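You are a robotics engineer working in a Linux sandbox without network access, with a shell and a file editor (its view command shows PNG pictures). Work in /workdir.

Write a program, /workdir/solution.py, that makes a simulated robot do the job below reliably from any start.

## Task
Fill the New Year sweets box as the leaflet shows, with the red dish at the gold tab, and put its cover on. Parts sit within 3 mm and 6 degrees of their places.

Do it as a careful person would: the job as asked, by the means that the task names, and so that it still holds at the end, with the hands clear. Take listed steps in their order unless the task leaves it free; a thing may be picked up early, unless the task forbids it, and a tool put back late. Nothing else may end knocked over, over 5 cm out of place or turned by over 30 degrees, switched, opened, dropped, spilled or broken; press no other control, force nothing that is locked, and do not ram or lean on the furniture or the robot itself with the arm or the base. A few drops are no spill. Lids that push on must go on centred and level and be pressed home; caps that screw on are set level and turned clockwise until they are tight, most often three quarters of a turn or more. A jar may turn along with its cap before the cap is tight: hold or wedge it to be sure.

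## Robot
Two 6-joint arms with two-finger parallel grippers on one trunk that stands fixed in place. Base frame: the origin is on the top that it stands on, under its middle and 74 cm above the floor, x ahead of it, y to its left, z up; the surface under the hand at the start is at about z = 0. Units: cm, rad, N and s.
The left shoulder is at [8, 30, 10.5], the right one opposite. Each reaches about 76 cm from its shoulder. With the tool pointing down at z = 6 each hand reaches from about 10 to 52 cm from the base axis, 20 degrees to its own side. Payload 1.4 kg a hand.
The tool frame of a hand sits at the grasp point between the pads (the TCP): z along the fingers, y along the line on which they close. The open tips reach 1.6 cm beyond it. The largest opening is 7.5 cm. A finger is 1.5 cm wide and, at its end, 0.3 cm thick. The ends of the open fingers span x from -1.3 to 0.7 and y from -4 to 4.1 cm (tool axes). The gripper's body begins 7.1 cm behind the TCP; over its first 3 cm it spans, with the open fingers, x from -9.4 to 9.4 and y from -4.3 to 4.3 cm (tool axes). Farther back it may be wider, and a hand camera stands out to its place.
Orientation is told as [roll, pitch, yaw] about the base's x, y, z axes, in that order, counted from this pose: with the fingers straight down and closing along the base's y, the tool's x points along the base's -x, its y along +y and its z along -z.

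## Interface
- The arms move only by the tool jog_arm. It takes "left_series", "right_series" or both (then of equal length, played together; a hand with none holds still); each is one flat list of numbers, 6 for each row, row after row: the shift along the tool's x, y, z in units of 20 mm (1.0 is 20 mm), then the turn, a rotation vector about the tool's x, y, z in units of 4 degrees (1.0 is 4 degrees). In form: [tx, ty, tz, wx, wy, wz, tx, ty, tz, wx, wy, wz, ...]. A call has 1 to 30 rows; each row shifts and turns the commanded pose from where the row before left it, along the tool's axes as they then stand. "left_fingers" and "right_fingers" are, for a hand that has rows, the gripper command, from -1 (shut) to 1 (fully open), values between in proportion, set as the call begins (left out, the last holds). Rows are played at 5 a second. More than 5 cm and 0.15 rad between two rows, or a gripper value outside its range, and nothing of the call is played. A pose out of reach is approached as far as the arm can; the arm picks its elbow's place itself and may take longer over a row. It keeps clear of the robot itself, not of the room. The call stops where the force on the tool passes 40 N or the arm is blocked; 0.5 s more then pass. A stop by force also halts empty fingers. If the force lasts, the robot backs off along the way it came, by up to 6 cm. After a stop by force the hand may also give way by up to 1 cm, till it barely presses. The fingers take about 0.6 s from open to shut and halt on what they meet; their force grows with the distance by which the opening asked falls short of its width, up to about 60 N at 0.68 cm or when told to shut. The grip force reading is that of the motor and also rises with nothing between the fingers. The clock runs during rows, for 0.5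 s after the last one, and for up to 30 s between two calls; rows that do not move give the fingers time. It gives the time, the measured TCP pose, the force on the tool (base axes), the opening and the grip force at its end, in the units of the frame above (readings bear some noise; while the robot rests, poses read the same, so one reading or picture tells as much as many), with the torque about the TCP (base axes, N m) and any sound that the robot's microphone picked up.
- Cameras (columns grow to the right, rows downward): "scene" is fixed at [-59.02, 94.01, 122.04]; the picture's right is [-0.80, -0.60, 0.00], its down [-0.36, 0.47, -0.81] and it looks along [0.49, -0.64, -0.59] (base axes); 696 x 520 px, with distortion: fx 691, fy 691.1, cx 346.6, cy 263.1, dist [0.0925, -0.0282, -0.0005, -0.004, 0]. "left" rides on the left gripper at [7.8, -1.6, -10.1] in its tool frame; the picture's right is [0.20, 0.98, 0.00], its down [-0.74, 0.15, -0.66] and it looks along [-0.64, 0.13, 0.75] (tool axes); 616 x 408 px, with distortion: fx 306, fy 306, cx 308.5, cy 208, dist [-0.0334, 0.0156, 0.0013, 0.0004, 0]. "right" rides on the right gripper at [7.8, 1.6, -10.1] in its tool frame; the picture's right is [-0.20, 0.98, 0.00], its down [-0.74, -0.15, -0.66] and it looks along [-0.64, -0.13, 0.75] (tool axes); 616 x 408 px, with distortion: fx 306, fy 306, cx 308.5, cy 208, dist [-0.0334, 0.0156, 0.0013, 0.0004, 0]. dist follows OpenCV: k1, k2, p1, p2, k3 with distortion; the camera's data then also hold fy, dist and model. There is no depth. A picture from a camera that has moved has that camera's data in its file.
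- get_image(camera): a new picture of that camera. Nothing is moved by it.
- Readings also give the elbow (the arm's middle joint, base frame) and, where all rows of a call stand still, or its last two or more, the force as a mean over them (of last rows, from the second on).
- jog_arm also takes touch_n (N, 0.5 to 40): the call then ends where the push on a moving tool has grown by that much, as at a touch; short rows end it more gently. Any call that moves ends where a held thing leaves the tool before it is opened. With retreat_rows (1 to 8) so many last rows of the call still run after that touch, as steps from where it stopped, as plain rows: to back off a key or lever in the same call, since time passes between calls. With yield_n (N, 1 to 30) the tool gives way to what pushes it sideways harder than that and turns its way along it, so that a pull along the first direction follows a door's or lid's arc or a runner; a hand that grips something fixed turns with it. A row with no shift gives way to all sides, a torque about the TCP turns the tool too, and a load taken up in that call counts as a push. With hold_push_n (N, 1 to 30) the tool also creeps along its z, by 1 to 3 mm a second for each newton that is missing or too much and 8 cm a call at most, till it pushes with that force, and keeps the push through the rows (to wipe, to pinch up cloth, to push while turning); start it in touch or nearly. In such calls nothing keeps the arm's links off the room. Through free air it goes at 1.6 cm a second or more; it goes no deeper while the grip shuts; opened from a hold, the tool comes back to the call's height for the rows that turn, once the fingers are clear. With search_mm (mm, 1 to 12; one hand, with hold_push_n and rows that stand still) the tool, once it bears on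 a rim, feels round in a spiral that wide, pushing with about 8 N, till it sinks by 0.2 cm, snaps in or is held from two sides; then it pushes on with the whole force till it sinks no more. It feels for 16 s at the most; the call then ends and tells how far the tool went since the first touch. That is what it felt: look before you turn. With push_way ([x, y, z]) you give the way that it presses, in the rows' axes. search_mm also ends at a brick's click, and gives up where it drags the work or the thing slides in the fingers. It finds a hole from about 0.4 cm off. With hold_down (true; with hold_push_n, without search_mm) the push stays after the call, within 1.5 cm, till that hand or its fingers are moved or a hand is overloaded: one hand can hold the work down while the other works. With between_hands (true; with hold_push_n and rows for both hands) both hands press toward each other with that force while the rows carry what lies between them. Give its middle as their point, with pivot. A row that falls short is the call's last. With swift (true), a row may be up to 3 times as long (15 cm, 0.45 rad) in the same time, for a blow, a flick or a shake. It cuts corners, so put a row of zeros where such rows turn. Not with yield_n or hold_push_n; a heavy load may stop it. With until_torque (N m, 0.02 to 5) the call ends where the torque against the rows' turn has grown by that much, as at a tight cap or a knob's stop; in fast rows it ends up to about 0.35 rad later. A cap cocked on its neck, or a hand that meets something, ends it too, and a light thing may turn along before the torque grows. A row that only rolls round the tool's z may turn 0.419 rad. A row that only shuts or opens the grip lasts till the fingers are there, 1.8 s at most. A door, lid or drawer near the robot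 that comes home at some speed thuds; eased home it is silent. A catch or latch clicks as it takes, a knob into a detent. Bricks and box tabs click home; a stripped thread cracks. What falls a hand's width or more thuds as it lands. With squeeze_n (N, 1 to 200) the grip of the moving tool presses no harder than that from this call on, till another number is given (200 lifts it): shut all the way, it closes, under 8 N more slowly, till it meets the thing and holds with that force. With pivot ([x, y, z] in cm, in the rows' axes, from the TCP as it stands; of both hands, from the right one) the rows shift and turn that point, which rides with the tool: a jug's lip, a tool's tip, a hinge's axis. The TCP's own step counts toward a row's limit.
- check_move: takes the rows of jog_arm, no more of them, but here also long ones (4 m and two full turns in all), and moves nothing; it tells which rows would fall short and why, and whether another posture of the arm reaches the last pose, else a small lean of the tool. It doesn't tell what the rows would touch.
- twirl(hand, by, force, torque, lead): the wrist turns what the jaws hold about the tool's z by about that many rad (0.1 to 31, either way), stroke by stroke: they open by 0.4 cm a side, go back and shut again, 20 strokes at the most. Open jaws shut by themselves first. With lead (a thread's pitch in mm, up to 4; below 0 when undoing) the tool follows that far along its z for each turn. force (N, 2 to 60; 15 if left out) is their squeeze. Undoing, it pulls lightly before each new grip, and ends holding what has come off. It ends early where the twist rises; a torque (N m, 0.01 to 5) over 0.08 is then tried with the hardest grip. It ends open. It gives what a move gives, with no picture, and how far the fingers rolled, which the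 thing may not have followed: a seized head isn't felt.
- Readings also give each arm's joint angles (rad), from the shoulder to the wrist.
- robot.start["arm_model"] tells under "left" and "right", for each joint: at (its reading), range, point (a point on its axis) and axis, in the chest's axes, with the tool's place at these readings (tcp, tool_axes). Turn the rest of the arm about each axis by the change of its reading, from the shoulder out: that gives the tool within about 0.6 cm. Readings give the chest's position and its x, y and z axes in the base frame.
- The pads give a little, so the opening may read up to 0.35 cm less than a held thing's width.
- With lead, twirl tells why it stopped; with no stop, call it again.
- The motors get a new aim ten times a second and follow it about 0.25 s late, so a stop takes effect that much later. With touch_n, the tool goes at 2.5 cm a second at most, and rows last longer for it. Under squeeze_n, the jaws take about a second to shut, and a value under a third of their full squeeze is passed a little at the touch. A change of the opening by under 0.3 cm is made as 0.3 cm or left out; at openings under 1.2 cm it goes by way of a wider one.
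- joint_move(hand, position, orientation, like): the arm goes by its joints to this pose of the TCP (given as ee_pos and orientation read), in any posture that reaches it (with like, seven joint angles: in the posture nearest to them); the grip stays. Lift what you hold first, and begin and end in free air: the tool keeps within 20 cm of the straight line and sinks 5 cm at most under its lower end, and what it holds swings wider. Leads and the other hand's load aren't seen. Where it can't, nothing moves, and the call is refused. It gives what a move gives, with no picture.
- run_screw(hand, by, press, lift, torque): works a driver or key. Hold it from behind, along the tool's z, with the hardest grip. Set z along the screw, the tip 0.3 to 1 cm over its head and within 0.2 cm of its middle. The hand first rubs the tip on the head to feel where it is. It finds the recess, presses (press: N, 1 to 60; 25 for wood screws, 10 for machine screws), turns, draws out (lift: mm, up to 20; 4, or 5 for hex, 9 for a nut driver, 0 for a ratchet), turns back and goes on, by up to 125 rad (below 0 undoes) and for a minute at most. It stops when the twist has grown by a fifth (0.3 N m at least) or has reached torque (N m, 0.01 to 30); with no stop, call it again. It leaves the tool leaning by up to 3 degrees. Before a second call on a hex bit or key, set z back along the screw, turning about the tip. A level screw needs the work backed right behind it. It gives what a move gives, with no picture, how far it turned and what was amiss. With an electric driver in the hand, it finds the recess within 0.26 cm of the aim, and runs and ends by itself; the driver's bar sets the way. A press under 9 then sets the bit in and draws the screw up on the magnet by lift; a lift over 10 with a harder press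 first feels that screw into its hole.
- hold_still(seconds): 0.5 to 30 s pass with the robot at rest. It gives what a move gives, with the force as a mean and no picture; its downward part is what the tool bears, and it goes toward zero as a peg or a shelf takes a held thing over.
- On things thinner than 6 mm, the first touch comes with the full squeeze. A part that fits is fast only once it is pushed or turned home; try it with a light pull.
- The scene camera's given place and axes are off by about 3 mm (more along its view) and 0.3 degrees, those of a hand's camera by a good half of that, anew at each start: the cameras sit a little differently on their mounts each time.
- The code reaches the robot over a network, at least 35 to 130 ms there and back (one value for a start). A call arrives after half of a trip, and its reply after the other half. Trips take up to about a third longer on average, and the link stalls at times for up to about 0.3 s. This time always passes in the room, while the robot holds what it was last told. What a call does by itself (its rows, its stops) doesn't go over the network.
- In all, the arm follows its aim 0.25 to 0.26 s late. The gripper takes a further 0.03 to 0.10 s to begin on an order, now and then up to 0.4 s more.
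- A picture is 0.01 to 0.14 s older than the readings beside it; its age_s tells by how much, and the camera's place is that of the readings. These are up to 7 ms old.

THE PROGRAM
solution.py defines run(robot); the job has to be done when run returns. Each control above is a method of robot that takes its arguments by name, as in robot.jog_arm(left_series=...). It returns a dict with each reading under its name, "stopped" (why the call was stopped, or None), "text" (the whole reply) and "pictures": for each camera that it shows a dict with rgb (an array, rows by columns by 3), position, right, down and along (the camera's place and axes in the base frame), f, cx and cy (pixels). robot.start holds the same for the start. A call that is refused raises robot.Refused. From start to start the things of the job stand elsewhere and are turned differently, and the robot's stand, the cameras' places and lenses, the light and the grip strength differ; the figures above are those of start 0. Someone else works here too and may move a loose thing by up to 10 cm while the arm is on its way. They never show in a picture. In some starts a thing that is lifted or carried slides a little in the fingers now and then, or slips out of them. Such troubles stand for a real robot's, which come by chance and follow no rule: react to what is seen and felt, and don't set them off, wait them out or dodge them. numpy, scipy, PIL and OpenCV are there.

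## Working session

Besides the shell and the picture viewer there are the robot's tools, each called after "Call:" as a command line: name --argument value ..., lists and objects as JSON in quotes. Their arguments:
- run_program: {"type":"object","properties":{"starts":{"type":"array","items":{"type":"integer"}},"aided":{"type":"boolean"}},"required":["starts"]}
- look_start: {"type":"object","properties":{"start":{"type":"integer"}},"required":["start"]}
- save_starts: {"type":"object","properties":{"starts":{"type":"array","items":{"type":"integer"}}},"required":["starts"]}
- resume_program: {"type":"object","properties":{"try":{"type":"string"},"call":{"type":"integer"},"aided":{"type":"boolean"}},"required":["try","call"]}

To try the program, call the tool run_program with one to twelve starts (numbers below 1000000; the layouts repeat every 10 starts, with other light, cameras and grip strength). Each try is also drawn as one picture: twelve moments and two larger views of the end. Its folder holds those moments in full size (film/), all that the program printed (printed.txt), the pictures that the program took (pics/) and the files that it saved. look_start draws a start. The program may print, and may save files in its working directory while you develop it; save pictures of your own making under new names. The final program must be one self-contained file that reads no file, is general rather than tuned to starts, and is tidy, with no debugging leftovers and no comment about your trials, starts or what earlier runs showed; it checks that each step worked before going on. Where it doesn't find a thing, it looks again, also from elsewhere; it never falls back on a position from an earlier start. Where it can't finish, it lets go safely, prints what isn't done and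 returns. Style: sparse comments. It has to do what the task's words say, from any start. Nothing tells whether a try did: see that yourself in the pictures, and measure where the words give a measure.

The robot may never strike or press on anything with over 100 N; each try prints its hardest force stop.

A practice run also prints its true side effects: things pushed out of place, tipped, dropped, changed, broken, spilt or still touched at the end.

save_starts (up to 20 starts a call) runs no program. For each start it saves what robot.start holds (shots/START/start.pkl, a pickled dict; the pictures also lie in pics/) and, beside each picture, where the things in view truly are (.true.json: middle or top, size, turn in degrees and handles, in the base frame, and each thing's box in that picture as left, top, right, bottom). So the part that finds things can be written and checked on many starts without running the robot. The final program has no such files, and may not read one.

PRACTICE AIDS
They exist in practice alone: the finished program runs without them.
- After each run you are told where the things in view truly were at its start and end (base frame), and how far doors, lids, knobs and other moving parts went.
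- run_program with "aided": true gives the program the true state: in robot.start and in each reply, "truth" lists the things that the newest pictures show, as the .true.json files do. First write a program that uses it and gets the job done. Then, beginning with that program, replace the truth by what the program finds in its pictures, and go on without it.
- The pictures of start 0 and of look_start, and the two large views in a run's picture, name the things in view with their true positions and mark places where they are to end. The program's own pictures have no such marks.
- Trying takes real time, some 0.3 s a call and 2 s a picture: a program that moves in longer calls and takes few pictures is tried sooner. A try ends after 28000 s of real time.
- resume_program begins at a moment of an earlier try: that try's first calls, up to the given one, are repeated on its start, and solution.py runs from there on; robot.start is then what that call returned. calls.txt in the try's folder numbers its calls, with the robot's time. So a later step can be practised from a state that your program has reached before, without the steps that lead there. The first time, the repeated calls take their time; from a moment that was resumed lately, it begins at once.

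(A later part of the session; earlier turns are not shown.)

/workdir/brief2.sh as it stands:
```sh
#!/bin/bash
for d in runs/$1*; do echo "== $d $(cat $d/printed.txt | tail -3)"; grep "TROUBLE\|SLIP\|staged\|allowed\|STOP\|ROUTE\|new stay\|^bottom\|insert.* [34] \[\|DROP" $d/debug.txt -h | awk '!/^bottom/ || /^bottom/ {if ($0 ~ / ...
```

Call:
run_program --starts '[60,63,64,65,66,67]'

```text
start 60: the program ran to its end; ended at 223 s after 194 calls; force stops 0; side effects: none; picture: runs/023_start60/film.png
truly, at the start (base frame, cm): lacquer sweets box middle [29.0, -21.0, 1.5], turned -87.0 degrees; ginger dish middle [29.8, -64.0, 1.6], turned -102.0 degrees; lotus seed dish middle [47.0, -45.7, 1.6], turned 178.0 degrees; coconut dish middle [17.7, -42.3, 1.6], turned -175.0 degrees; melon seed dish middle [46.6, -62.1, 1.6], turned 4.0 degrees; kumquat dish middle [4.6, -59.8, 1.6], turned -125.0 degrees; winter melon dish middle [33.2, -43.4, 1.6], turned -106.0 degrees; peanut dish middle [50.0, -9.0, 2.5], turned -89.0 degrees; sweets box cover middle [28.5, 11.9, 4.2], turned -177.0 degrees
truly, at the end (base frame, cm): lacquer sweets box middle [29.0, -21.0, 1.5], turned -87.0 degrees; ginger dish middle [21.6, -21.4, 2.6], turned 92.0 degrees; lotus seed dish middle [47.0, -45.7, 1.6], turned 178.0 degrees; coconut dish middle [34.4, -28.0, 2.6], turned -148.0 degrees; melon seed dish middle [46.6, -62.1, 1.6], turned 4.0 degrees; kumquat dish middle [4.6, -59.8, 1.6], turned -125.0 degrees; winter melon dish middle [33.2, -43.4, 1.6], turned -106.0 degrees; peanut dish middle [50.0, -9.0, 2.5], turned -89.0 degrees; sweets box cover middle [28.5, 11.9, 4.2], turned -177.0 degrees; leaflet middle [65.2, -28.0, 13.3],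 turned -90.0 degrees
Stopped: the green part would not go in. Not in place: green, pink, white, yellow, purple, cover

start 63: the program ran to its end; ended at 470 s after 346 calls; force stops 0; side effects: none; picture: runs/023_start63/film.png
truly, at the start (base frame, cm): lacquer sweets box middle [29.1, -21.5, 1.5], turned -88.0 degrees; ginger dish middle [31.1, -72.0, 1.6], turned 84.0 degrees; lotus seed dish middle [45.9, -47.5, 1.6], turned -104.0 degrees; coconut dish middle [10.6, -46.8, 1.6], turned 34.0 degrees; melon seed dish middle [60.5, -60.1, 1.6], turned 11.0 degrees; kumquat dish middle [8.1, -65.8, 1.6], turned 144.0 degrees; winter melon dish middle [31.4, -52.1, 1.6], turned -83.0 degrees; peanut dish middle [49.9, -10.9, 2.5], turned -87.0 degrees; sweets box cover middle [36.0, 12.7, 4.2], turned 72.0 degrees; leaflet middle [65.7, -26.6, 13.3], turned -90.0 degrees
truly, at the end (base frame, cm): lacquer sweets box middle [29.1, -21.5, 1.5], turned -88.0 degrees; ginger dish middle [21.8, -21.8, 2.6], turned 92.0 degrees; lotus seed dish middle [26.2, -28.9, 2.6], turned 153.0 degrees; coconut dish middle [34.3, -28.5, 2.6], turned -148.0 degrees; melon seed dish middle [38.3, -21.2, 2.6], turned -88.0 degrees; kumquat dish middle [33.9, -14.3, 2.6], turned -28.0 degrees; winter melon dish middle [25.7, -14.5, 2.6], turned 32.0 degrees; peanut dish middle [30.0, -21.6, 3.5], turned -95.0 degrees; sweets box cover middle [30.0, -21.6, 5.2], turned 35.0 degrees; leaflet middle [65.7, -26.6, 13.3], turned -90.0 degrees

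start 64: the program ran to its end; ended at 541 s after 399 calls; force stops 0; side effects: none; picture: runs/023_start64/film.png
truly, at the start (base frame, cm): lacquer sweets box middle [29.7, -23.9, 1.5], turned -178.0 degrees; ginger dish middle [30.3, -64.0, 1.6], turned -89.0 degrees; lotus seed dish middle [46.0, -49.6, 1.6], turned -109.0 degrees; coconut dish middle [17.8, -52.4, 1.6], turned 11.0 degrees; melon seed dish middle [50.6, -64.3, 1.6], turned -156.0 degrees; kumquat dish middle [14.7, -64.8, 1.6], turned -152.0 degrees; winter melon dish middle [34.5, -50.7, 1.6], turned -88.0 degrees; peanut dish middle [50.3, -14.0, 2.5], turned -86.0 degrees; sweets box cover middle [39.3, 10.4, 4.2], turned -71.0 degrees
truly, at the end (base frame, cm): lacquer sweets box middle [29.7, -23.9, 1.5], turned -178.0 degrees; ginger dish middle [29.3, -16.4, 2.6], turned 2.0 degrees; lotus seed dish middle [22.4, -21.1, 2.6], turned 62.0 degrees; coconut dish middle [22.7, -29.3, 2.6], turned 122.0 degrees; melon seed dish middle [30.0, -33.2, 2.6], turned -178.0 degrees; kumquat dish middle [37.0, -28.8, 2.6], turned -118.0 degrees; winter melon dish middle [36.7, -20.6, 2.6], turned -58.0 degrees; peanut dish middle [29.7, -24.9, 3.5], turned -96.0 degrees; sweets box cover middle [29.8, -24.9, 5.2], turned -110.0 degrees; leaflet middle [66.2, -28.8, 13.3], turned -90.0 degrees

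start 65: the program ran to its end; ended at 535 s after 384 calls; force stops 0; side effects: none; picture: runs/023_start65/film.png
truly, at the start (base frame, cm): lacquer sweets box middle [29.1, -25.0, 1.5], turned -86.0 degrees; ginger dish middle [29.8, -63.4, 1.6], turned -84.0 degrees; lotus seed dish middle [42.2, -48.6, 1.6], turned -86.0 degrees; coconut dish middle [20.0, -47.0, 1.6], turned -87.0 degrees; melon seed dish middle [47.3, -72.9, 1.6], turned 23.0 degrees; kumquat dish middle [15.4, -62.9, 1.6], turned -131.0 degrees; winter melon dish middle [30.2, -47.2, 1.6], turned -92.0 degrees; peanut dish middle [50.0, -18.0, 2.5], turned -92.0 degrees; sweets box cover middle [36.3, 12.1, 4.2], turned -67.0 degrees
truly, at the end (base frame, cm): lacquer sweets box middle [28.3, -16.4, 1.5], turned -88.0 degrees; ginger dish middle [20.9, -16.6, 2.6], turned 92.0 degrees; lotus seed dish middle [25.2, -23.6, 2.6], turned 152.0 degrees; coconut dish middle [33.7, -23.4, 2.6], turned -148.0 degrees; melon seed dish middle [37.5, -16.1, 2.6], turned -88.0 degrees; kumquat dish middle [33.1, -9.0, 2.6], turned -28.0 degrees; winter melon dish middle [24.8, -9.3, 2.6], turned 32.0 degrees; peanut dish middle [29.3, -16.4, 3.5], turned -115.0 degrees; sweets box cover middle [29.3, -16.3, 5.2], turned -97.0 degrees; leaflet middle [65.7, -27.8, 13.3], turned -90.0 degrees

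start 66: the program ran to its end; ended at 504 s after 373 calls; force stops 0; side effects: none; picture: runs/023_start66/film.png
truly, at the start (base frame, cm): lacquer sweets box middle [27.9, -20.6, 1.5], turned -84.0 degrees; ginger dish middle [26.9, -67.1, 1.6], turned 134.0 degrees; lotus seed dish middle [44.9, -49.2, 1.6], turned 70.0 degrees; coconut dish middle [10.6, -47.2, 1.6], turned 38.0 degrees; melon seed dish middle [57.7, -63.8, 1.6], turned -33.0 degrees; kumquat dish middle [6.2, -61.8, 1.6], turned -177.0 degrees; winter melon dish middle [31.8, -52.0, 1.6], turned -89.0 degrees; peanut dish middle [49.5, -12.2, 2.5], turned -82.0 degrees; sweets box cover middle [38.4, 16.2, 4.2], turned 102.0 degrees
truly, at the end (base frame, cm): lacquer sweets box middle [27.9, -20.6, 1.5], turned -84.0 degrees; ginger dish middle [20.6, -21.3, 2.6], turned 97.0 degrees; lotus seed dish middle [25.4, -28.0, 2.6], turned 156.0 degrees; coconut dish middle [33.6, -27.2, 2.6], turned -144.0 degrees; melon seed dish middle [36.9, -19.6, 2.6], turned -84.0 degrees; kumquat dish middle [32.1, -12.9, 2.6], turned -24.0 degrees; winter melon dish middle [23.9, -13.9, 2.6], turned 36.0 degrees; peanut dish middle [28.7, -20.6, 3.5], turned -76.0 degrees; sweets box cover middle [28.8, -20.6, 5.2], turned 65.0 degrees; leaflet middle [65.9, -23.3, 13.3], turned -91.0 degrees; folded pink t-shirt middle [25.3, 90.7, 5.2], turned -90.0 degrees; folded white t-shirt middle [26.0, 90.7, 3.1], turned -89.0 degrees; folded blue t-shirt middle [24.7, 91.3, 1.0], turned -91.0 degrees

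start 67: the program ran to its end; ended at 608 s after 464 calls; force stops 0; side effects: none; picture: runs/023_start67/film.png
truly, at the start (base frame, cm): lacquer sweets box middle [30.3, -24.3, 1.5], turned -91.0 degrees; ginger dish middle [22.9, -74.8, 1.6], turned -14.0 degrees; lotus seed dish middle [45.2, -47.2, 1.6], turned -91.0 degrees; coconut dish middle [20.3, -46.0, 1.6], turned -99.0 degrees; melon seed dish middle [41.5, -64.5, 1.6], turned -88.0 degrees; kumquat dish middle [11.4, -60.4, 1.6], turned -19.0 degrees; winter melon dish middle [31.0, -50.1, 1.6], turned -91.0 degrees; peanut dish middle [50.3, -12.8, 2.5], turned -93.0 degrees; sweets box cover middle [38.3, 9.4, 4.2], turned -82.0 degrees
truly, at the end (base frame, cm): lacquer sweets box middle [30.3, -24.3, 1.5], turned -91.0 degrees; ginger dish middle [22.9, -24.2, 2.6], turned 89.0 degrees; lotus seed dish middle [26.9, -31.4, 2.6], turned 149.0 degrees; coconut dish middle [35.2, -31.5, 2.6], turned -151.0 degrees; melon seed dish middle [39.5, -24.4, 2.6], turned -91.0 degrees; kumquat dish middle [35.4, -17.3, 2.6], turned -31.0 degrees; winter melon dish middle [27.1, -17.1, 2.6], turned 29.0 degrees; peanut dish middle [31.1, -24.4, 3.5], turned -106.0 degrees; sweets box cover middle [31.1, -24.4, 5.2], turned -120.0 degrees; leaflet middle [66.0, -23.6, 13.3], turned -90.0 degrees
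```

```bash
cd /workdir; ./brief2.sh 023 | grep -v "^insert\|^STOP" | cut -c1-160
```

```text
== runs/023_start60 Stopped: the green part would not go in. Not in place: green, pink, white, yellow, purple, cover
  new stay blue 6.13
  staged 4.78
  staged 5.02
  staged 5.04
  staged 5.22
  staged 5.35
  staged 5.61
  staged 5.93
  staged 5.99
  staged 6.12
== runs/023_start63 
SLIPPED white it has slipped out of the fingers
  staged 7.75
  new stay yellow 6.64
  staged 11.77
== runs/023_start64 
DROP at [ 26.82 -41.32  10.84]
SLIPPED blue it has slipped out of the fingers
DROP at [ 25.62 -29.72  11.04]
SLIPPED blue it has slipped out of the fingers
DROP at [ 32.94 -24.93  10.55]
SLIPPED pink it has slipped out of the fingers
DROP at [ 32.85 -36.44  10.32]
SLIPPED white it has slipped out of the fingers
  staged 5.93
== runs/023_start65 
  new stay box 4.99
  new stay box 3.78
DROP at [ 30.06 -37.16  10.7 ]
SLIPPED blue it has slipped out of the fingers
DROP at [ 31.19 -22.83  10.79]
SLIPPED blue it has slipped out of the fingers
  staged 6.94
DROP at [ 31.97 -15.59  12.1 ]
SLIPPED purple it has slipped out of the fingers
== runs/023_start66 
  staged 6.57
DROP at [ 42.13 -58.82   9.51]
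SLIPPED yellow it has slipped out of the fingers
DROP at [ 43.29 -38.59   9.83]
SLIPPED yellow it has slipped out of the fingers
== runs/023_start67 
  staged 5.76
DROP at [ 30.2  -51.86  10.43]
SLIPPED red it has slipped out of the fingers
DROP at [ 29.5  -27.18  10.87]
SLIPPED red it has slipped out of the fingers
  staged 3.85
DROP at [ 32.24 -29.53  10.79]
SLIPPED pink it has slipped out of the fingers
DROP at [ 34.6  -40.82  10.38]
SLIPPED white it has slipped out of the fingers
```

```bash
cd /workdir; grep -v "^  arrive\|^  lower\|as seated" runs/023_start60/debug.txt | sed -n '/STATE green/,$p' | head -24 | cut -c1-170; echo; grep -v "as seated" runs/023_start65/debug.txt | sed -n '/STATE red/,/STATE blue/p' | cut -c1-170
```

```text
STATE green clock 153.6 pictures 27
plan green 82 direct 2.74
  sought green ['0.24/34', '0.63/71', '0.26/30', '0.21/26', '0.63/71']
LOOK 28 t 160.0 tcp [ 49.9  -44.34   8.27] green:0.63/71 yellow:0.72/51
pick green [ 0.15 -0.29  0.13 -0.    0.01  1.03] grasp [-3.6  -0.56  3.38] 10.0 lean 0.55
plan green 82 direct 3.71
  sought green ['0.25/30', '0.71/105', '0.20/25', '0.24/31', '0.10/14']
LOOK 29 t 162.2 tcp [ 43.55 -47.68   7.92] green:0.71/105 pink:0.74/54
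pick green [ 0.16 -0.18 -0.09 -0.   -0.    1.03] grasp [ 3.51 -1.06  3.9 ] 0.0 lean 0.13
plan green 82 direct 3.85
  sought green ['0.34/34', '0.76/109', '0.30/33', '0.38/38', '0.33/34']
LOOK 30 t 164.9 tcp [ 45.17 -50.49   8.11] green:0.76/109 yellow:0.64/65
pick green [-0.02 -0.19 -0.1  -0.    0.    1.03] grasp [3.27 2.61 4.03] 10.0 lean 0.07
plan green 82 direct 3.89
  sought green ['0.34/33', '0.72/109', '0.24/30', '0.24/30', '0.19/23']
LOOK 31 t 167.2 tcp [ 44.13 -49.17   8.13] green:0.72/109 yellow:0.64/39
pick green [-0.04 -0.21 -0.09 -0.   -0.    1.03] grasp [3.54 0.71 4.03] 10.0 lean 0.2
plan green 82 direct 4.07
  sought green ['0.26/38', '0.62/93', '0.27/40', '0.29/40', '0.62/92']
LOOK 32 t 169.9 tcp [ 49.98 -44.79   7.62] green:0.62/93 yellow:0.68/67
pick green [-0.07 -0.2   0.05  0.    0.    1.02] grasp [-3.6  -0.2   3.49] 28.0 lean 0.11
plan green 81 direct 4.61
  staged 4.78
  sought green ['0.22/23', '0.72/92', '0.22/32', '0.14/21', '0.06/7']

STATE red clock 58.9 pictures 9
plan red 92 direct 2.48
LOOK 10 t 68.6 tcp [ 25.88 -63.13   8.28] red:0.78/115 yellow:0.76/55 white:0.86/136
pick red [-0.06  0.02 -0.07 -0.    0.   -0.  ] grasp [-3.6   0.41  3.25] 0.0 lean 0.2
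  arrive [ 1.91 -0.87  4.4 ] [  2.97  -1.14 -12.25   7.73   2.12   3.31]
  arrive [ 0.91 -0.52  0.58] [  4.54  -1.16 -14.49   7.33   3.83   5.23]
  lower 1.23 [ 0.24  0.89 -1.08] [-0.9, 0.8, -0.2] 2.0
  lower 0.0 [ 0.21 -0.2   2.25] [0.4, 0.5, 0.9] 2.0
gripped 0.27 59.8 [1.3, -1.8, 3.5] [ 0.91 -0.23  1.68]
  follow red ['0.59/82', '0.77/105']
LOOK 11 t 79.0 tcp [ 25.89 -63.24  11.03] red:0.77/105 yellow:0.73/74 white:0.86/135
in hand [-0.05 -3.01  1.36] [-0.8   0.4  -0.29] 0.27
  follow red ['0.82/112']
LOOK 12 t 88.9 tcp [ 25.06 -16.06  10.85] red:0.82/112 box:0.97/171
  arrive [-0.43 -0.42 -2.95] [ 4.52 -0.92 -3.5  -2.49  3.61  6.53]
  arrive [0.82 0.09 0.67] [ 2.49 -2.04 -4.86 -2.95  2.9   5.49]
  follow red ['0.87/119']
LOOK 13 t 92.2 tcp [ 24.7  -16.08   8.09] red:0.87/119 box:0.97/161
insert 4.7 0 [ 0.73 -0.46 38.4 ] [-0.09  0.25  0.23] 0.27
  lower 1.09 [ 0.37 -0.81  1.  ] [-0.5, 0.5, -0.4] 0.27
  lower 0.0 [ 0.72 -0.26  0.29] [-0.6, 0.2, -1.4] 0.27
  follow red ['0.81/111']
LOOK 14 t 95.4 tcp [ 24.81 -16.13   5.97] red:0.81/111 box:0.86/126
insert 2.65 0 [-1.06  0.68 17.  ] [-0.16  0.24  0.13] 0.27
  arrive [ 0.43 -0.34  0.04] [ 0.92 -4.35 -4.31 -2.8   4.64  2.19]
  follow red ['0.81/109']
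LOOK 15 t 97.3 tcp [ 24.78 -16.06   5.96] red:0.81/109 box:0.87/128
insert 2.65 1 [-0.71 -0.33 17.3 ] [-0.09  0.29 -0.03] 0.27
  lower 1.24 [-0.02 -0.24  0.03] [0.7, 0.8, -1.2] 0.27
  lower 0.62 [-0.57  0.01 -0.72] [-0.7, 0.6, -1.1] 0.27
  lower 0.0 [-0.15  0.22  2.01] [0.2, 0.9, 2.4] 0.27
  follow red ['0.81/95']
LOOK 16 t 101.4 tcp [ 24.72 -16.06   4.32] red:0.81/95 box:0.84/119
bottom [-0.18 -0.22  1.54] [-0.29  0.19 -0.09]
seated? red [1.36 1.51 0.42] [ 2.56 -0.17  0.93]
LOOK 17 t 105.7 tcp [ 25.11 -16.21   8.85] box:0.90/172 red:0.67/85
STATE blue clock 105.7 pictures 17
```

```bash
cd /workdir; ls; ls src; wc -l src/*; cat build.sh; cat src/e_world.py
```

```text
__pycache__
ba.py
ba2.py
ba3.py
ba4.py
ba5.py
ba6.py
bench.py
bench2.py
brief.sh
brief2.sh
build.sh
check.py
dev.py
e1.py
e2.py
edit.py
fing.py
inject.py
kin.py
mont.py
mot0.py
old
pics
q1.py
q2.py
runs
shots
show.py
solution.py
src
start0
t1.py
t10.py
t11.py
t12.py
t13.py
t14.py
t15.py
t16.py
t17.py
t18.py
t19.py
t2.py
t20.py
t3.py
t4.py
t5.py
t6.py
t7.py
t8.py
t9.py
tmp
tune.py
tune2.py
vis.py
vis0.py
zoom.py
a_geo.py
b_chain.py
b_hand.py
c_shapes.py
d_vision.py
e_world.py
f_job.py
z_debug.py
   95 src/a_geo.py
   59 src/b_chain.py
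  146 src/b_hand.py
  137 src/c_shapes.py
  238 src/d_vision.py
  341 src/e_world.py
  537 src/f_job.py
   30 src/z_debug.py
 1583 total
#!/bin/bash
# build.sh [final] [extra python lines]
cd /workdir
if [ "$1" = final ]; then cat src/[a-y]_*.py | grep -v '#dbg' > solution.py
else cat src/[a-z]_*.py > solution.py; echo "$1" >> solution.py; fi
python3 -m py_compile solution.py
# ---------------------------------------------------------------- what stands where

LEAFLET_WIDTH, LEAFLET_HEIGHT = 42., 30.
LEAFLET_UP = np.array([np.sin(.49), 0, np.cos(.49)])
TAB = at_height(np.mgrid[13.9:14.9:.3, -1.2:1.3:.4].reshape(2, -1).T, .6)
MODEL_ERROR = np.diag(np.square([.07, .07, .07, .004, .004, .008]))
CALIBRATION_SPREAD = np.r_[[.08] * 6, [3.] * 3, [.15] * 3, [.003] * 3]


def find_leaflet(view):
    """Pose of the middle of the standing leaflet's front foot, or None."""
    paper = np.log((view.image[..., 2] + .02) / (view.image[..., 0] + .02)).clip(0, .25) * ramp(view.hsv[..., 2], .45, .7)
    paper = cv2.GaussianBlur(paper, (0, 0), 1.5)
    rings = []
    for grow in (-.9, 1.2):
        y, low, high = LEAFLET_WIDTH / 2 + grow, -grow, LEAFLET_HEIGHT + grow
        ring = edge(np.array([[-y, low], [y, low], [y, high], [-y, high]]), 0, 1, AWAY, '', step=3.5)['point']
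        rings.append(ring[:, :1] * [0, 1, 0] + ring[:, 1:2] * LEAFLET_UP)
    feet = at_height(np.mgrid[35:80:1., -65:45:1.].reshape(2, -1).T, 0)
    best = (.03, None)
    for yaw in np.radians(np.arange(-40, 41, 4)):
        inner, outer = [view.read(paper, feet[:, None] + ring @ about_z(yaw).T).mean(1) for ring in rings]
        i = (inner - outer).argmax()
        best = max(best, (inner[i] - outer[i], upright(*feet[i, :2], yaw)), key=lambda found: found[0])
    debug('leaflet', best[0])  #dbg
    return best[1]


def leaflet_clearance(points):
    ahead = points @ np.cross(LEAFLET_UP, [0, 1, 0])
    return np.maximum(ahead, np.abs(points[:, 1]) - LEAFLET_WIDTH / 2).min()


def seat_of(name):
    """Where a part belongs, in the box's frame."""
    if name in SECTORS:
        return upright(0, 0, SECTORS.index(name) * np.pi / 3) @ pose([DISH_CENTRE, 0, FLOOR])
    return pose([0, 0, FLANGE if name == 'cover' else FLOOR])


def turned_like(name, place, model):
    """The place; for a round thing, turned about its axis as the model is."""
    return place if name in SECTORS else place @ upright(0, 0, yaw_of(inv(place) @ model))


def offset(name, target, place):
    return difference(turned_like(name, target, place), place)


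def standing(T, covariance):
    """The measured pose T, drawn toward standing level on the table."""
    bound = [2, 3, 4]
    miss = difference(T, upright(*T[:2, 3], yaw_of(T)))[bound]
    both = covariance[np.ix_(bound, bound)] + np.diag(np.square([.1, .005, .005]))
    return nudged(T, covariance[:, bound] @ np.linalg.solve(both, miss))


class Stay:
    """A thing's time at one place on the table, with its sightings by the hand camera."""

    def __init__(self, place, anchor=None):
        self.place, self.anchor, self.sightings = np.r_[place[:2, 3], yaw_of(place)], anchor, []


class World:
    """Keeps the things' poses and calibrates the arm on them.

    A thing stands on the table (stays), is seated (in_box), is held, or else lies askew.
    """

    def __init__(self, robot, arm):
        self.robot, self.arm = robot, arm
        self.given_mount = inv(arm.reading) @ camera_pose(robot.start['pictures'][arm.side])
        self.mount_error = np.zeros(6)
        self.poses, self.stays, self.history, self.in_box, self.seen = {}, {}, [], {}, {}
        self.sure, self.handled, self.oriented, self.pictures = set(), set(), False, 0
        self.held, self.in_hand, self.leaflet = None, None, None

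    @property
    def mount(self):
        return nudged(self.given_mount, self.mount_error)

    def overview(self, names):
        """Rough places from the scene camera."""
        picture = self.robot.get_image(camera='scene')['pictures']['scene']
        view = View(picture, camera_pose(picture))
        log_view(view, None, {})  #dbg
        if self.leaflet is None:
            self.leaflet = find_leaflet(view)
        for name in names:
            score, place = search(view, name, pose([32, -28, 0]), (40, 62))[0]
            if score > .82:
                self.poses[name] = place
                self.stays[name] = Stay(place, anchor=place[:2, 3].copy())

    def clearance(self, points, without=()):
        gaps = [points[:, 2].min()]
        gaps += [SHAPES[name].clearance(apply(inv(place), points)) for name, place in self.poses.items()
                 if name not in without and name != self.held]
        if self.leaflet is not None:
            gaps.append(leaflet_clearance(apply(inv(self.leaflet), points)) - 1.2)
        return min(gaps)

    def loose(self):
        """The parts that have been handled and are neither seated nor known to stand on the table."""
        return self.handled - set(self.in_box) - set(self.stays)

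    def topmost_on_box(self):
        near = [name for name in self.loose()
                if length((self.poses[name] - self.poses['box'])[:2, 3]) < (27 if name == 'cover' else 19)]
        return max(near, key=lambda name: (name == 'cover', self.poses[name][2, 3]), default=None)

    def hand_view(self):
        picture = self.robot.get_image(camera=self.arm.side)['pictures'][self.arm.side]
        q = self.arm.chain.inverse(camera_pose(picture) @ inv(self.given_mount))
        q = self.arm.q if q is None else q
        view = View(picture, self.arm.tool(q) @ self.mount)
        if 'cover' in self.handled:
            view.unveil()
        view.free[-82:] = 0
        for side in (1, -1):
            sections = apply(inv(self.mount), finger_sections(self.arm.opening, side))
            for lower, upper, margin in zip(sections, sections[1:], (4, 7, 10)):
                view.blank(np.vstack([lower, upper]), margin)
        return view, q

    def obstacles(self, view, without):
        return [(SHAPES[name], inv(view.camera) @ self.poses[name]) for name in SHAPES if name in self.sure - set(without)]

    def fit(self, view, name, place, spread, reach):
        """Fits a thing near the place; the box is fitted together with the rims of the dishes in it."""
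        inside = {other: seat for other, seat in self.in_box.items() if name == 'box' and other != 'cover'}
        parts = [(SHAPES[name], SHAPES[name].edges, pose())] + [(SHAPES[n], SHAPES[n].rim, seat) for n, seat in inside.items()]
        return Fit(view, parts, inv(view.camera) @ place, self.obstacles(view, [name, *inside]), spread, reach)

    def is_on_table(self, view, name, fit):
        T, slack = view.camera @ fit.pose, 1 if self.pictures > 4 else 5
        if name in self.handled and length((T - self.poses['box'])[:2, 3]) < 14:
            return False
        return lean_of(T) < .07 * slack and abs(T[2, 3]) < (.3 + .03 * length(fit.pose[:3, 3])) * slack

    def is_credible(self, view, name, fit, quality=.5, count=45):
        if name == 'box' and fit.count > 120:
            quality = .3
        if fit.quality < quality or fit.count < count:
            return False
        if not (self.is_on_table(view, name, fit) or name in self.handled and 0 < (view.camera @ fit.pose)[2, 3] < 8):
            return False
        if name in ('box', 'cover'):
            return True
        shape = SHAPES[name]
        sweets = shape.sweets[in_sight(view, shape, fit.pose, shape.sweets, self.obstacles(view, [name]))]
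        return len(sweets) > 3 and sample(view.map(CONTENTS[name]), view.pixels(apply(fit.pose, sweets))).mean() > .3

    def follow(self, view, name):
        """The fit of the held thing, which may have slid or swung between the pads; None if it does not show."""
        pads = view.camera @ inv(self.mount) @ pose(BITE)
        fits = [self.fit(view, name, self.poses[name], [.3] * 3 + [.04] * 3, .4)]
        for swing, slide in itertools.product((0, .25, -.25), (0, .7, 1.4)):
            if all(fit.quality < .65 for fit in fits):
                guess = raised(pads @ pose(R=rotation([0, swing, 0])) @ inv(pads) @ self.poses[name], -slide)
                fits.append(self.fit(view, name, guess, [1.] * 3 + [.2] * 3, 1.2))
        debug('  follow', name, [f'{f.quality:.2f}/{f.count:.0f}' for f in fits])  #dbg
        best = max(fits, key=lambda fit: fit.merit * (1.2 if fit is fits[0] else 1))
        return best if best.quality > (.3 if best is fits[0] else .4) and best.count > 20 else None

    def guesses(self, view, name, centre, span, least):
        """Rough poses of a thing that stands on the table."""
        found = [place for score, place in search(view, name, upright(*centre, 0), span) if score > least]
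        if name != 'box':
            return found
        yaw = yaw_of(self.poses[name]) if name in self.sure else 0
        found = [upright(*place[:2, 3], yaw + turn) for place in found for turn in (0, .35, -.35, .7, -.7)[:5 if self.in_box else 3]]
        return found + [place @ inv(seat) for dish, seat in self.in_box.items() if dish in SECTORS
                        for score, place in search(view, dish, upright(*centre, 0, FLOOR), span + 9)[:1] if score > .7]

    def askew_guesses(self, view, name, centre, span):
        """Rough poses of a thing that lies on others."""
        leans = [(0, 0, 1.), (0, 0, 3.5)] + [(lean, way, 2.5) for lean, ways in ((.35, 6), (.7, 8)) for way in np.arange(ways) * 2 * np.pi / ways]
        frames = [pose([*centre, z], rotation(about_z(way)[:, 0] * lean)) for lean, way, z in leans]
        found = [match for frame in frames for match in search(view, name, frame, span)[:2]]
        return [place for score, place in sorted(found, key=lambda match: -match[0])[:8] if score > .45]

    def recognise(self, view, name, wanted):
        """The fit of a thing, near its last place or else farther off; None if it does not show."""
        fits, near = [], None

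        def best():
            return max((fit for fit in fits if self.is_credible(view, name, fit)),
                       key=lambda fit: fit.merit * (1.15 if fit is near else 1), default=None)

        if name in self.sure and self.pictures > 3:
            spread = (1, 1, .4, .03, .03, .15) if name in self.stays or name == 'box' else (.7, .7, .7, .1, .1, .1)
            near = self.fit(view, name, self.poses[name], spread, .7)
            fits.append(near)
            seat = self.poses['box'] @ seat_of(name)
            if name in self.handled and length((self.poses[name] - seat)[:2, 3]) < 6:
                seated = self.fit(view, name, seat, (.4, .4, .03, .003, .003, .03), .5 if name == 'cover' else .3)
                debug('  as seated', name, f'{seated.quality:.2f}/{seated.count:.0f}', f'{fits[0].quality:.2f}/{fits[0].count:.0f}')  #dbg
                if seated.merit > .75 * near.merit and self.is_credible(view, name, seated, .45, 30):
                    return seated
            if near.quality > .6 and near.count > 30:
                return near
        elif name != 'box' and self.pictures < 4:
            return None
        if name in self.sure:
            centre, span = self.poses[name][:2, 3], 13
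        else:
            centre, span = apply(view.camera, np.array([0, 0, 1.2 * view.camera[2, 3]]))[:2], 28
        spread = (3, 3, 3, .1, .1, .3) if self.pictures < 5 else (2, 2, .6, .04, .04, .3)
        guesses = self.guesses(view, name, centre, span, .35 if wanted else .65)
        fits += [self.fit(view, name, guess, spread, 1.8 if name == 'box' else 1.2) for guess in guesses]
        if wanted and name in self.handled and (best() is None or best().quality < .7):
            fits += [self.fit(view, name, guess, (2, 2, 2, .25, .25, .3), 1.2) for guess in self.askew_guesses(view, name, centre, span)]
        if wanted: debug('  sought', name, [f'{f.quality:.2f}/{f.count:.0f}' for f in fits])  #dbg
        return best()

    def look(self, *wanted):
        """Takes a hand picture and updates what it shows. Returns the poses as measured in this picture."""
        view, q = self.hand_view()
        self.pictures += 1
        fits = {}
        if self.held:
            self.poses[self.held] = self.arm.tool(q) @ self.in_hand
        for name in sorted(SHAPES, key=lambda name: (name != self.held, name != 'box')):
            if name == self.held:
                fit = self.follow(view, name)
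            else:
                fit = (name in wanted or name not in self.in_box) and self.recognise(view, name, name in wanted)
            if fit:
                fits[name] = fit
                self.record(view, q, name, fit)
        self.calibrate()
        view.camera = self.arm.tool(q) @ self.mount
        if 'box' in fits and (not self.oriented or not self.in_box):
            self.orient_box(view, fits['box'])
        self.seen = {name: standing(view.camera @ fit.pose, fit.covariance) if name in self.stays else view.camera @ fit.pose
                     for name, fit in fits.items()}
        for name in self.handled & set(self.seen) - {self.held}:
            self.judge_seat(name)
        self.poses.update({name: self.poses['box'] @ seat for name, seat in self.in_box.items()})
        if self.held in self.seen:
            self.in_hand = inv(self.arm.tool(q)) @ self.seen[self.held]
        log_view(view, q, fits, self)  #dbg
        return self.seen

    def judge_seat(self, name):
        miss = offset(name, self.seen.get('box', self.poses['box']) @ seat_of(name), self.seen[name])
        if length(miss[:2]) < 3: debug('seated?', name, miss[:3] * 10, np.degrees(miss[3:]))  #dbg
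        self.in_box.pop(name, None)
        if length(miss[:2]) < .6 and -.8 < miss[2] < .45 and length(miss[3:]) < .07:
            self.in_box[name] = seat_of(name) @ upright(*np.clip(.6 * miss[[0, 1, 5]], [-.12, -.12, -.02], [.12, .12, .02]))

    def record(self, view, q, name, fit):
        self.sure.add(name)
        self.poses[name] = view.camera @ fit.pose
        if name == self.held or name in self.handled and not self.is_on_table(view, name, fit):
            self.stays.pop(name, None)
            return
        place, stay = standing(self.poses[name], fit.covariance), self.stays.get(name)
        distance = length(fit.pose[:3, 3])
        moved = length(place[:2, 3] - stay.place[:2]) if stay else np.inf
        jumped = moved > (.045 * distance if self.pictures > 4 else 8)
        if jumped and moved < np.inf and stay.sightings: debug('  new stay', name, moved)  #dbg
        if name == 'box' and not jumped:
            fit.turn(np.pi / 3 * round(wrap(stay.place[2] - yaw_of(place)) / (np.pi / 3)))
            place = standing(view.camera @ fit.pose, fit.covariance)
        if jumped or not stay.sightings:
            stay = Stay(place, stay.anchor if moved < 7 and not stay.sightings else None)
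        if not stay.sightings:
            self.history.append(stay)
        self.stays[name], self.poses[name] = stay, place
        covariance = fit.covariance + MODEL_ERROR * (distance / 20) ** 2
        stay.sightings.append((q, fit.pose, np.linalg.inv(np.linalg.cholesky(covariance)), SYMMETRY[name]))
        if name == 'box':
            self.oriented = self.oriented and not jumped
            self.poses.update({other: place @ seat for other, seat in self.in_box.items()})

    def orient_box(self, view, fit):
        """Tells the box's six like turns apart by the gold tab and by the sweets already in it."""
        marks = [('gold', TAB)] + [(CONTENTS[name], apply(seat, SHAPES[name].sweets)) for name, seat in self.in_box.items() if name in SECTORS]
        turns, others = [upright(0, 0, k * np.pi / 3) for k in range(6)], self.obstacles(view, ['box', *self.in_box])

        def likeness(colour, points, T):
            return np.mean(sample(view.map(colour), view.pixels(apply(T, points))) * in_sight(view, SHAPES['box'], T, points, others))

        scores = np.array([sum(likeness(*mark, fit.pose @ turn) for mark in marks) for turn in turns])
        second, best = np.sort(scores)[-2:]
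        if not self.oriented or scores.argmax(): debug('tab', scores)  #dbg
        if best > .35 + 1.3 * second:
            angle = scores.argmax() * np.pi / 3
            fit.turn(angle)
            self.stays['box'].place[2] += angle
            self.poses['box'] = self.poses['box'] @ upright(0, 0, angle)
            self.oriented = True

    def calibrate(self):
        """Least squares for joint offsets, base shift, camera mount and the things' places, over all sightings."""
        arm, size = self.arm, 15 + 3 * len(self.history)
        for _ in range(4 if self.pictures < 8 else 2):
            normal, gradient = np.zeros((size, size)), np.zeros(size)
            for i, stay in enumerate(self.history):
                own = np.arange(15 + 3 * i, 18 + 3 * i)
                columns = np.r_[:15, own]
                for q, seen, whiten, symmetry in stay.sightings:
                    miss, slopes = self.sighting_miss(q, seen, upright(*stay.place), symmetry)
                    miss, slopes = whiten @ miss, whiten @ slopes
                    weight = 1 / (1 + miss @ miss / (16 if self.pictures > 4 else 4000))
                    normal[np.ix_(columns, columns)] += weight * slopes.T @ slopes
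                    gradient[columns] += weight * slopes.T @ miss
                normal[own, own] += .01
                if stay.anchor is not None:
                    miss = stay.place[:2] - stay.anchor
                    weight = 1 / (1 + miss @ miss / 4)
                    normal[own[:2], own[:2]] += weight
                    gradient[own[:2]] += weight * miss
            normal[:15, :15] += np.diag(CALIBRATION_SPREAD ** -2)
            gradient[:15] += np.r_[arm.offsets, arm.shift, self.mount_error] / CALIBRATION_SPREAD ** 2
            step = -np.linalg.solve(normal, gradient)
            arm.offsets, arm.shift, self.mount_error = arm.offsets + step[:6], arm.shift + step[6:9], self.mount_error + step[9:15]
            for stay, change in zip(self.history, step[15:].reshape(-1, 3)):
                stay.place += change
        for name, stay in self.stays.items():
            self.poses[name] = upright(*stay.place)

    def sighting_miss(self, q, seen, place, symmetry):
        arm = self.arm
        frames = [pose(arm.shift) @ frame for frame in arm.chain.frames(q + arm.offsets)]
        camera = frames[-1] @ arm.chain.tool @ self.mount
        measured = camera @ seen
        spare = symmetry * round(wrap(yaw_of(measured) - yaw_of(place)) / symmetry)
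        place = place @ upright(0, 0, spare)
        joint_axes = np.array([frame[:3, :3] @ axis for frame, axis in zip(frames, arm.chain.axes)])
        joint_points = np.array([apply(frame, point) for frame, point in zip(frames, arm.chain.points)])
        none, camera_axes = np.zeros((3, 3)), camera[:3, :3].T
        shifts = np.vstack([np.cross(joint_axes, measured[:3, 3] - joint_points), np.eye(3), camera_axes,
                            np.cross(camera_axes, measured[:3, 3] - camera[:3, 3]), -np.diag([1., 1, 0])])
        turns = np.vstack([joint_axes, none, none, camera_axes, -np.diag([0, 0, 1.])])
        return difference(place, measured), np.c_[shifts @ place[:3, :3], turns @ place[:3, :3]].T
```

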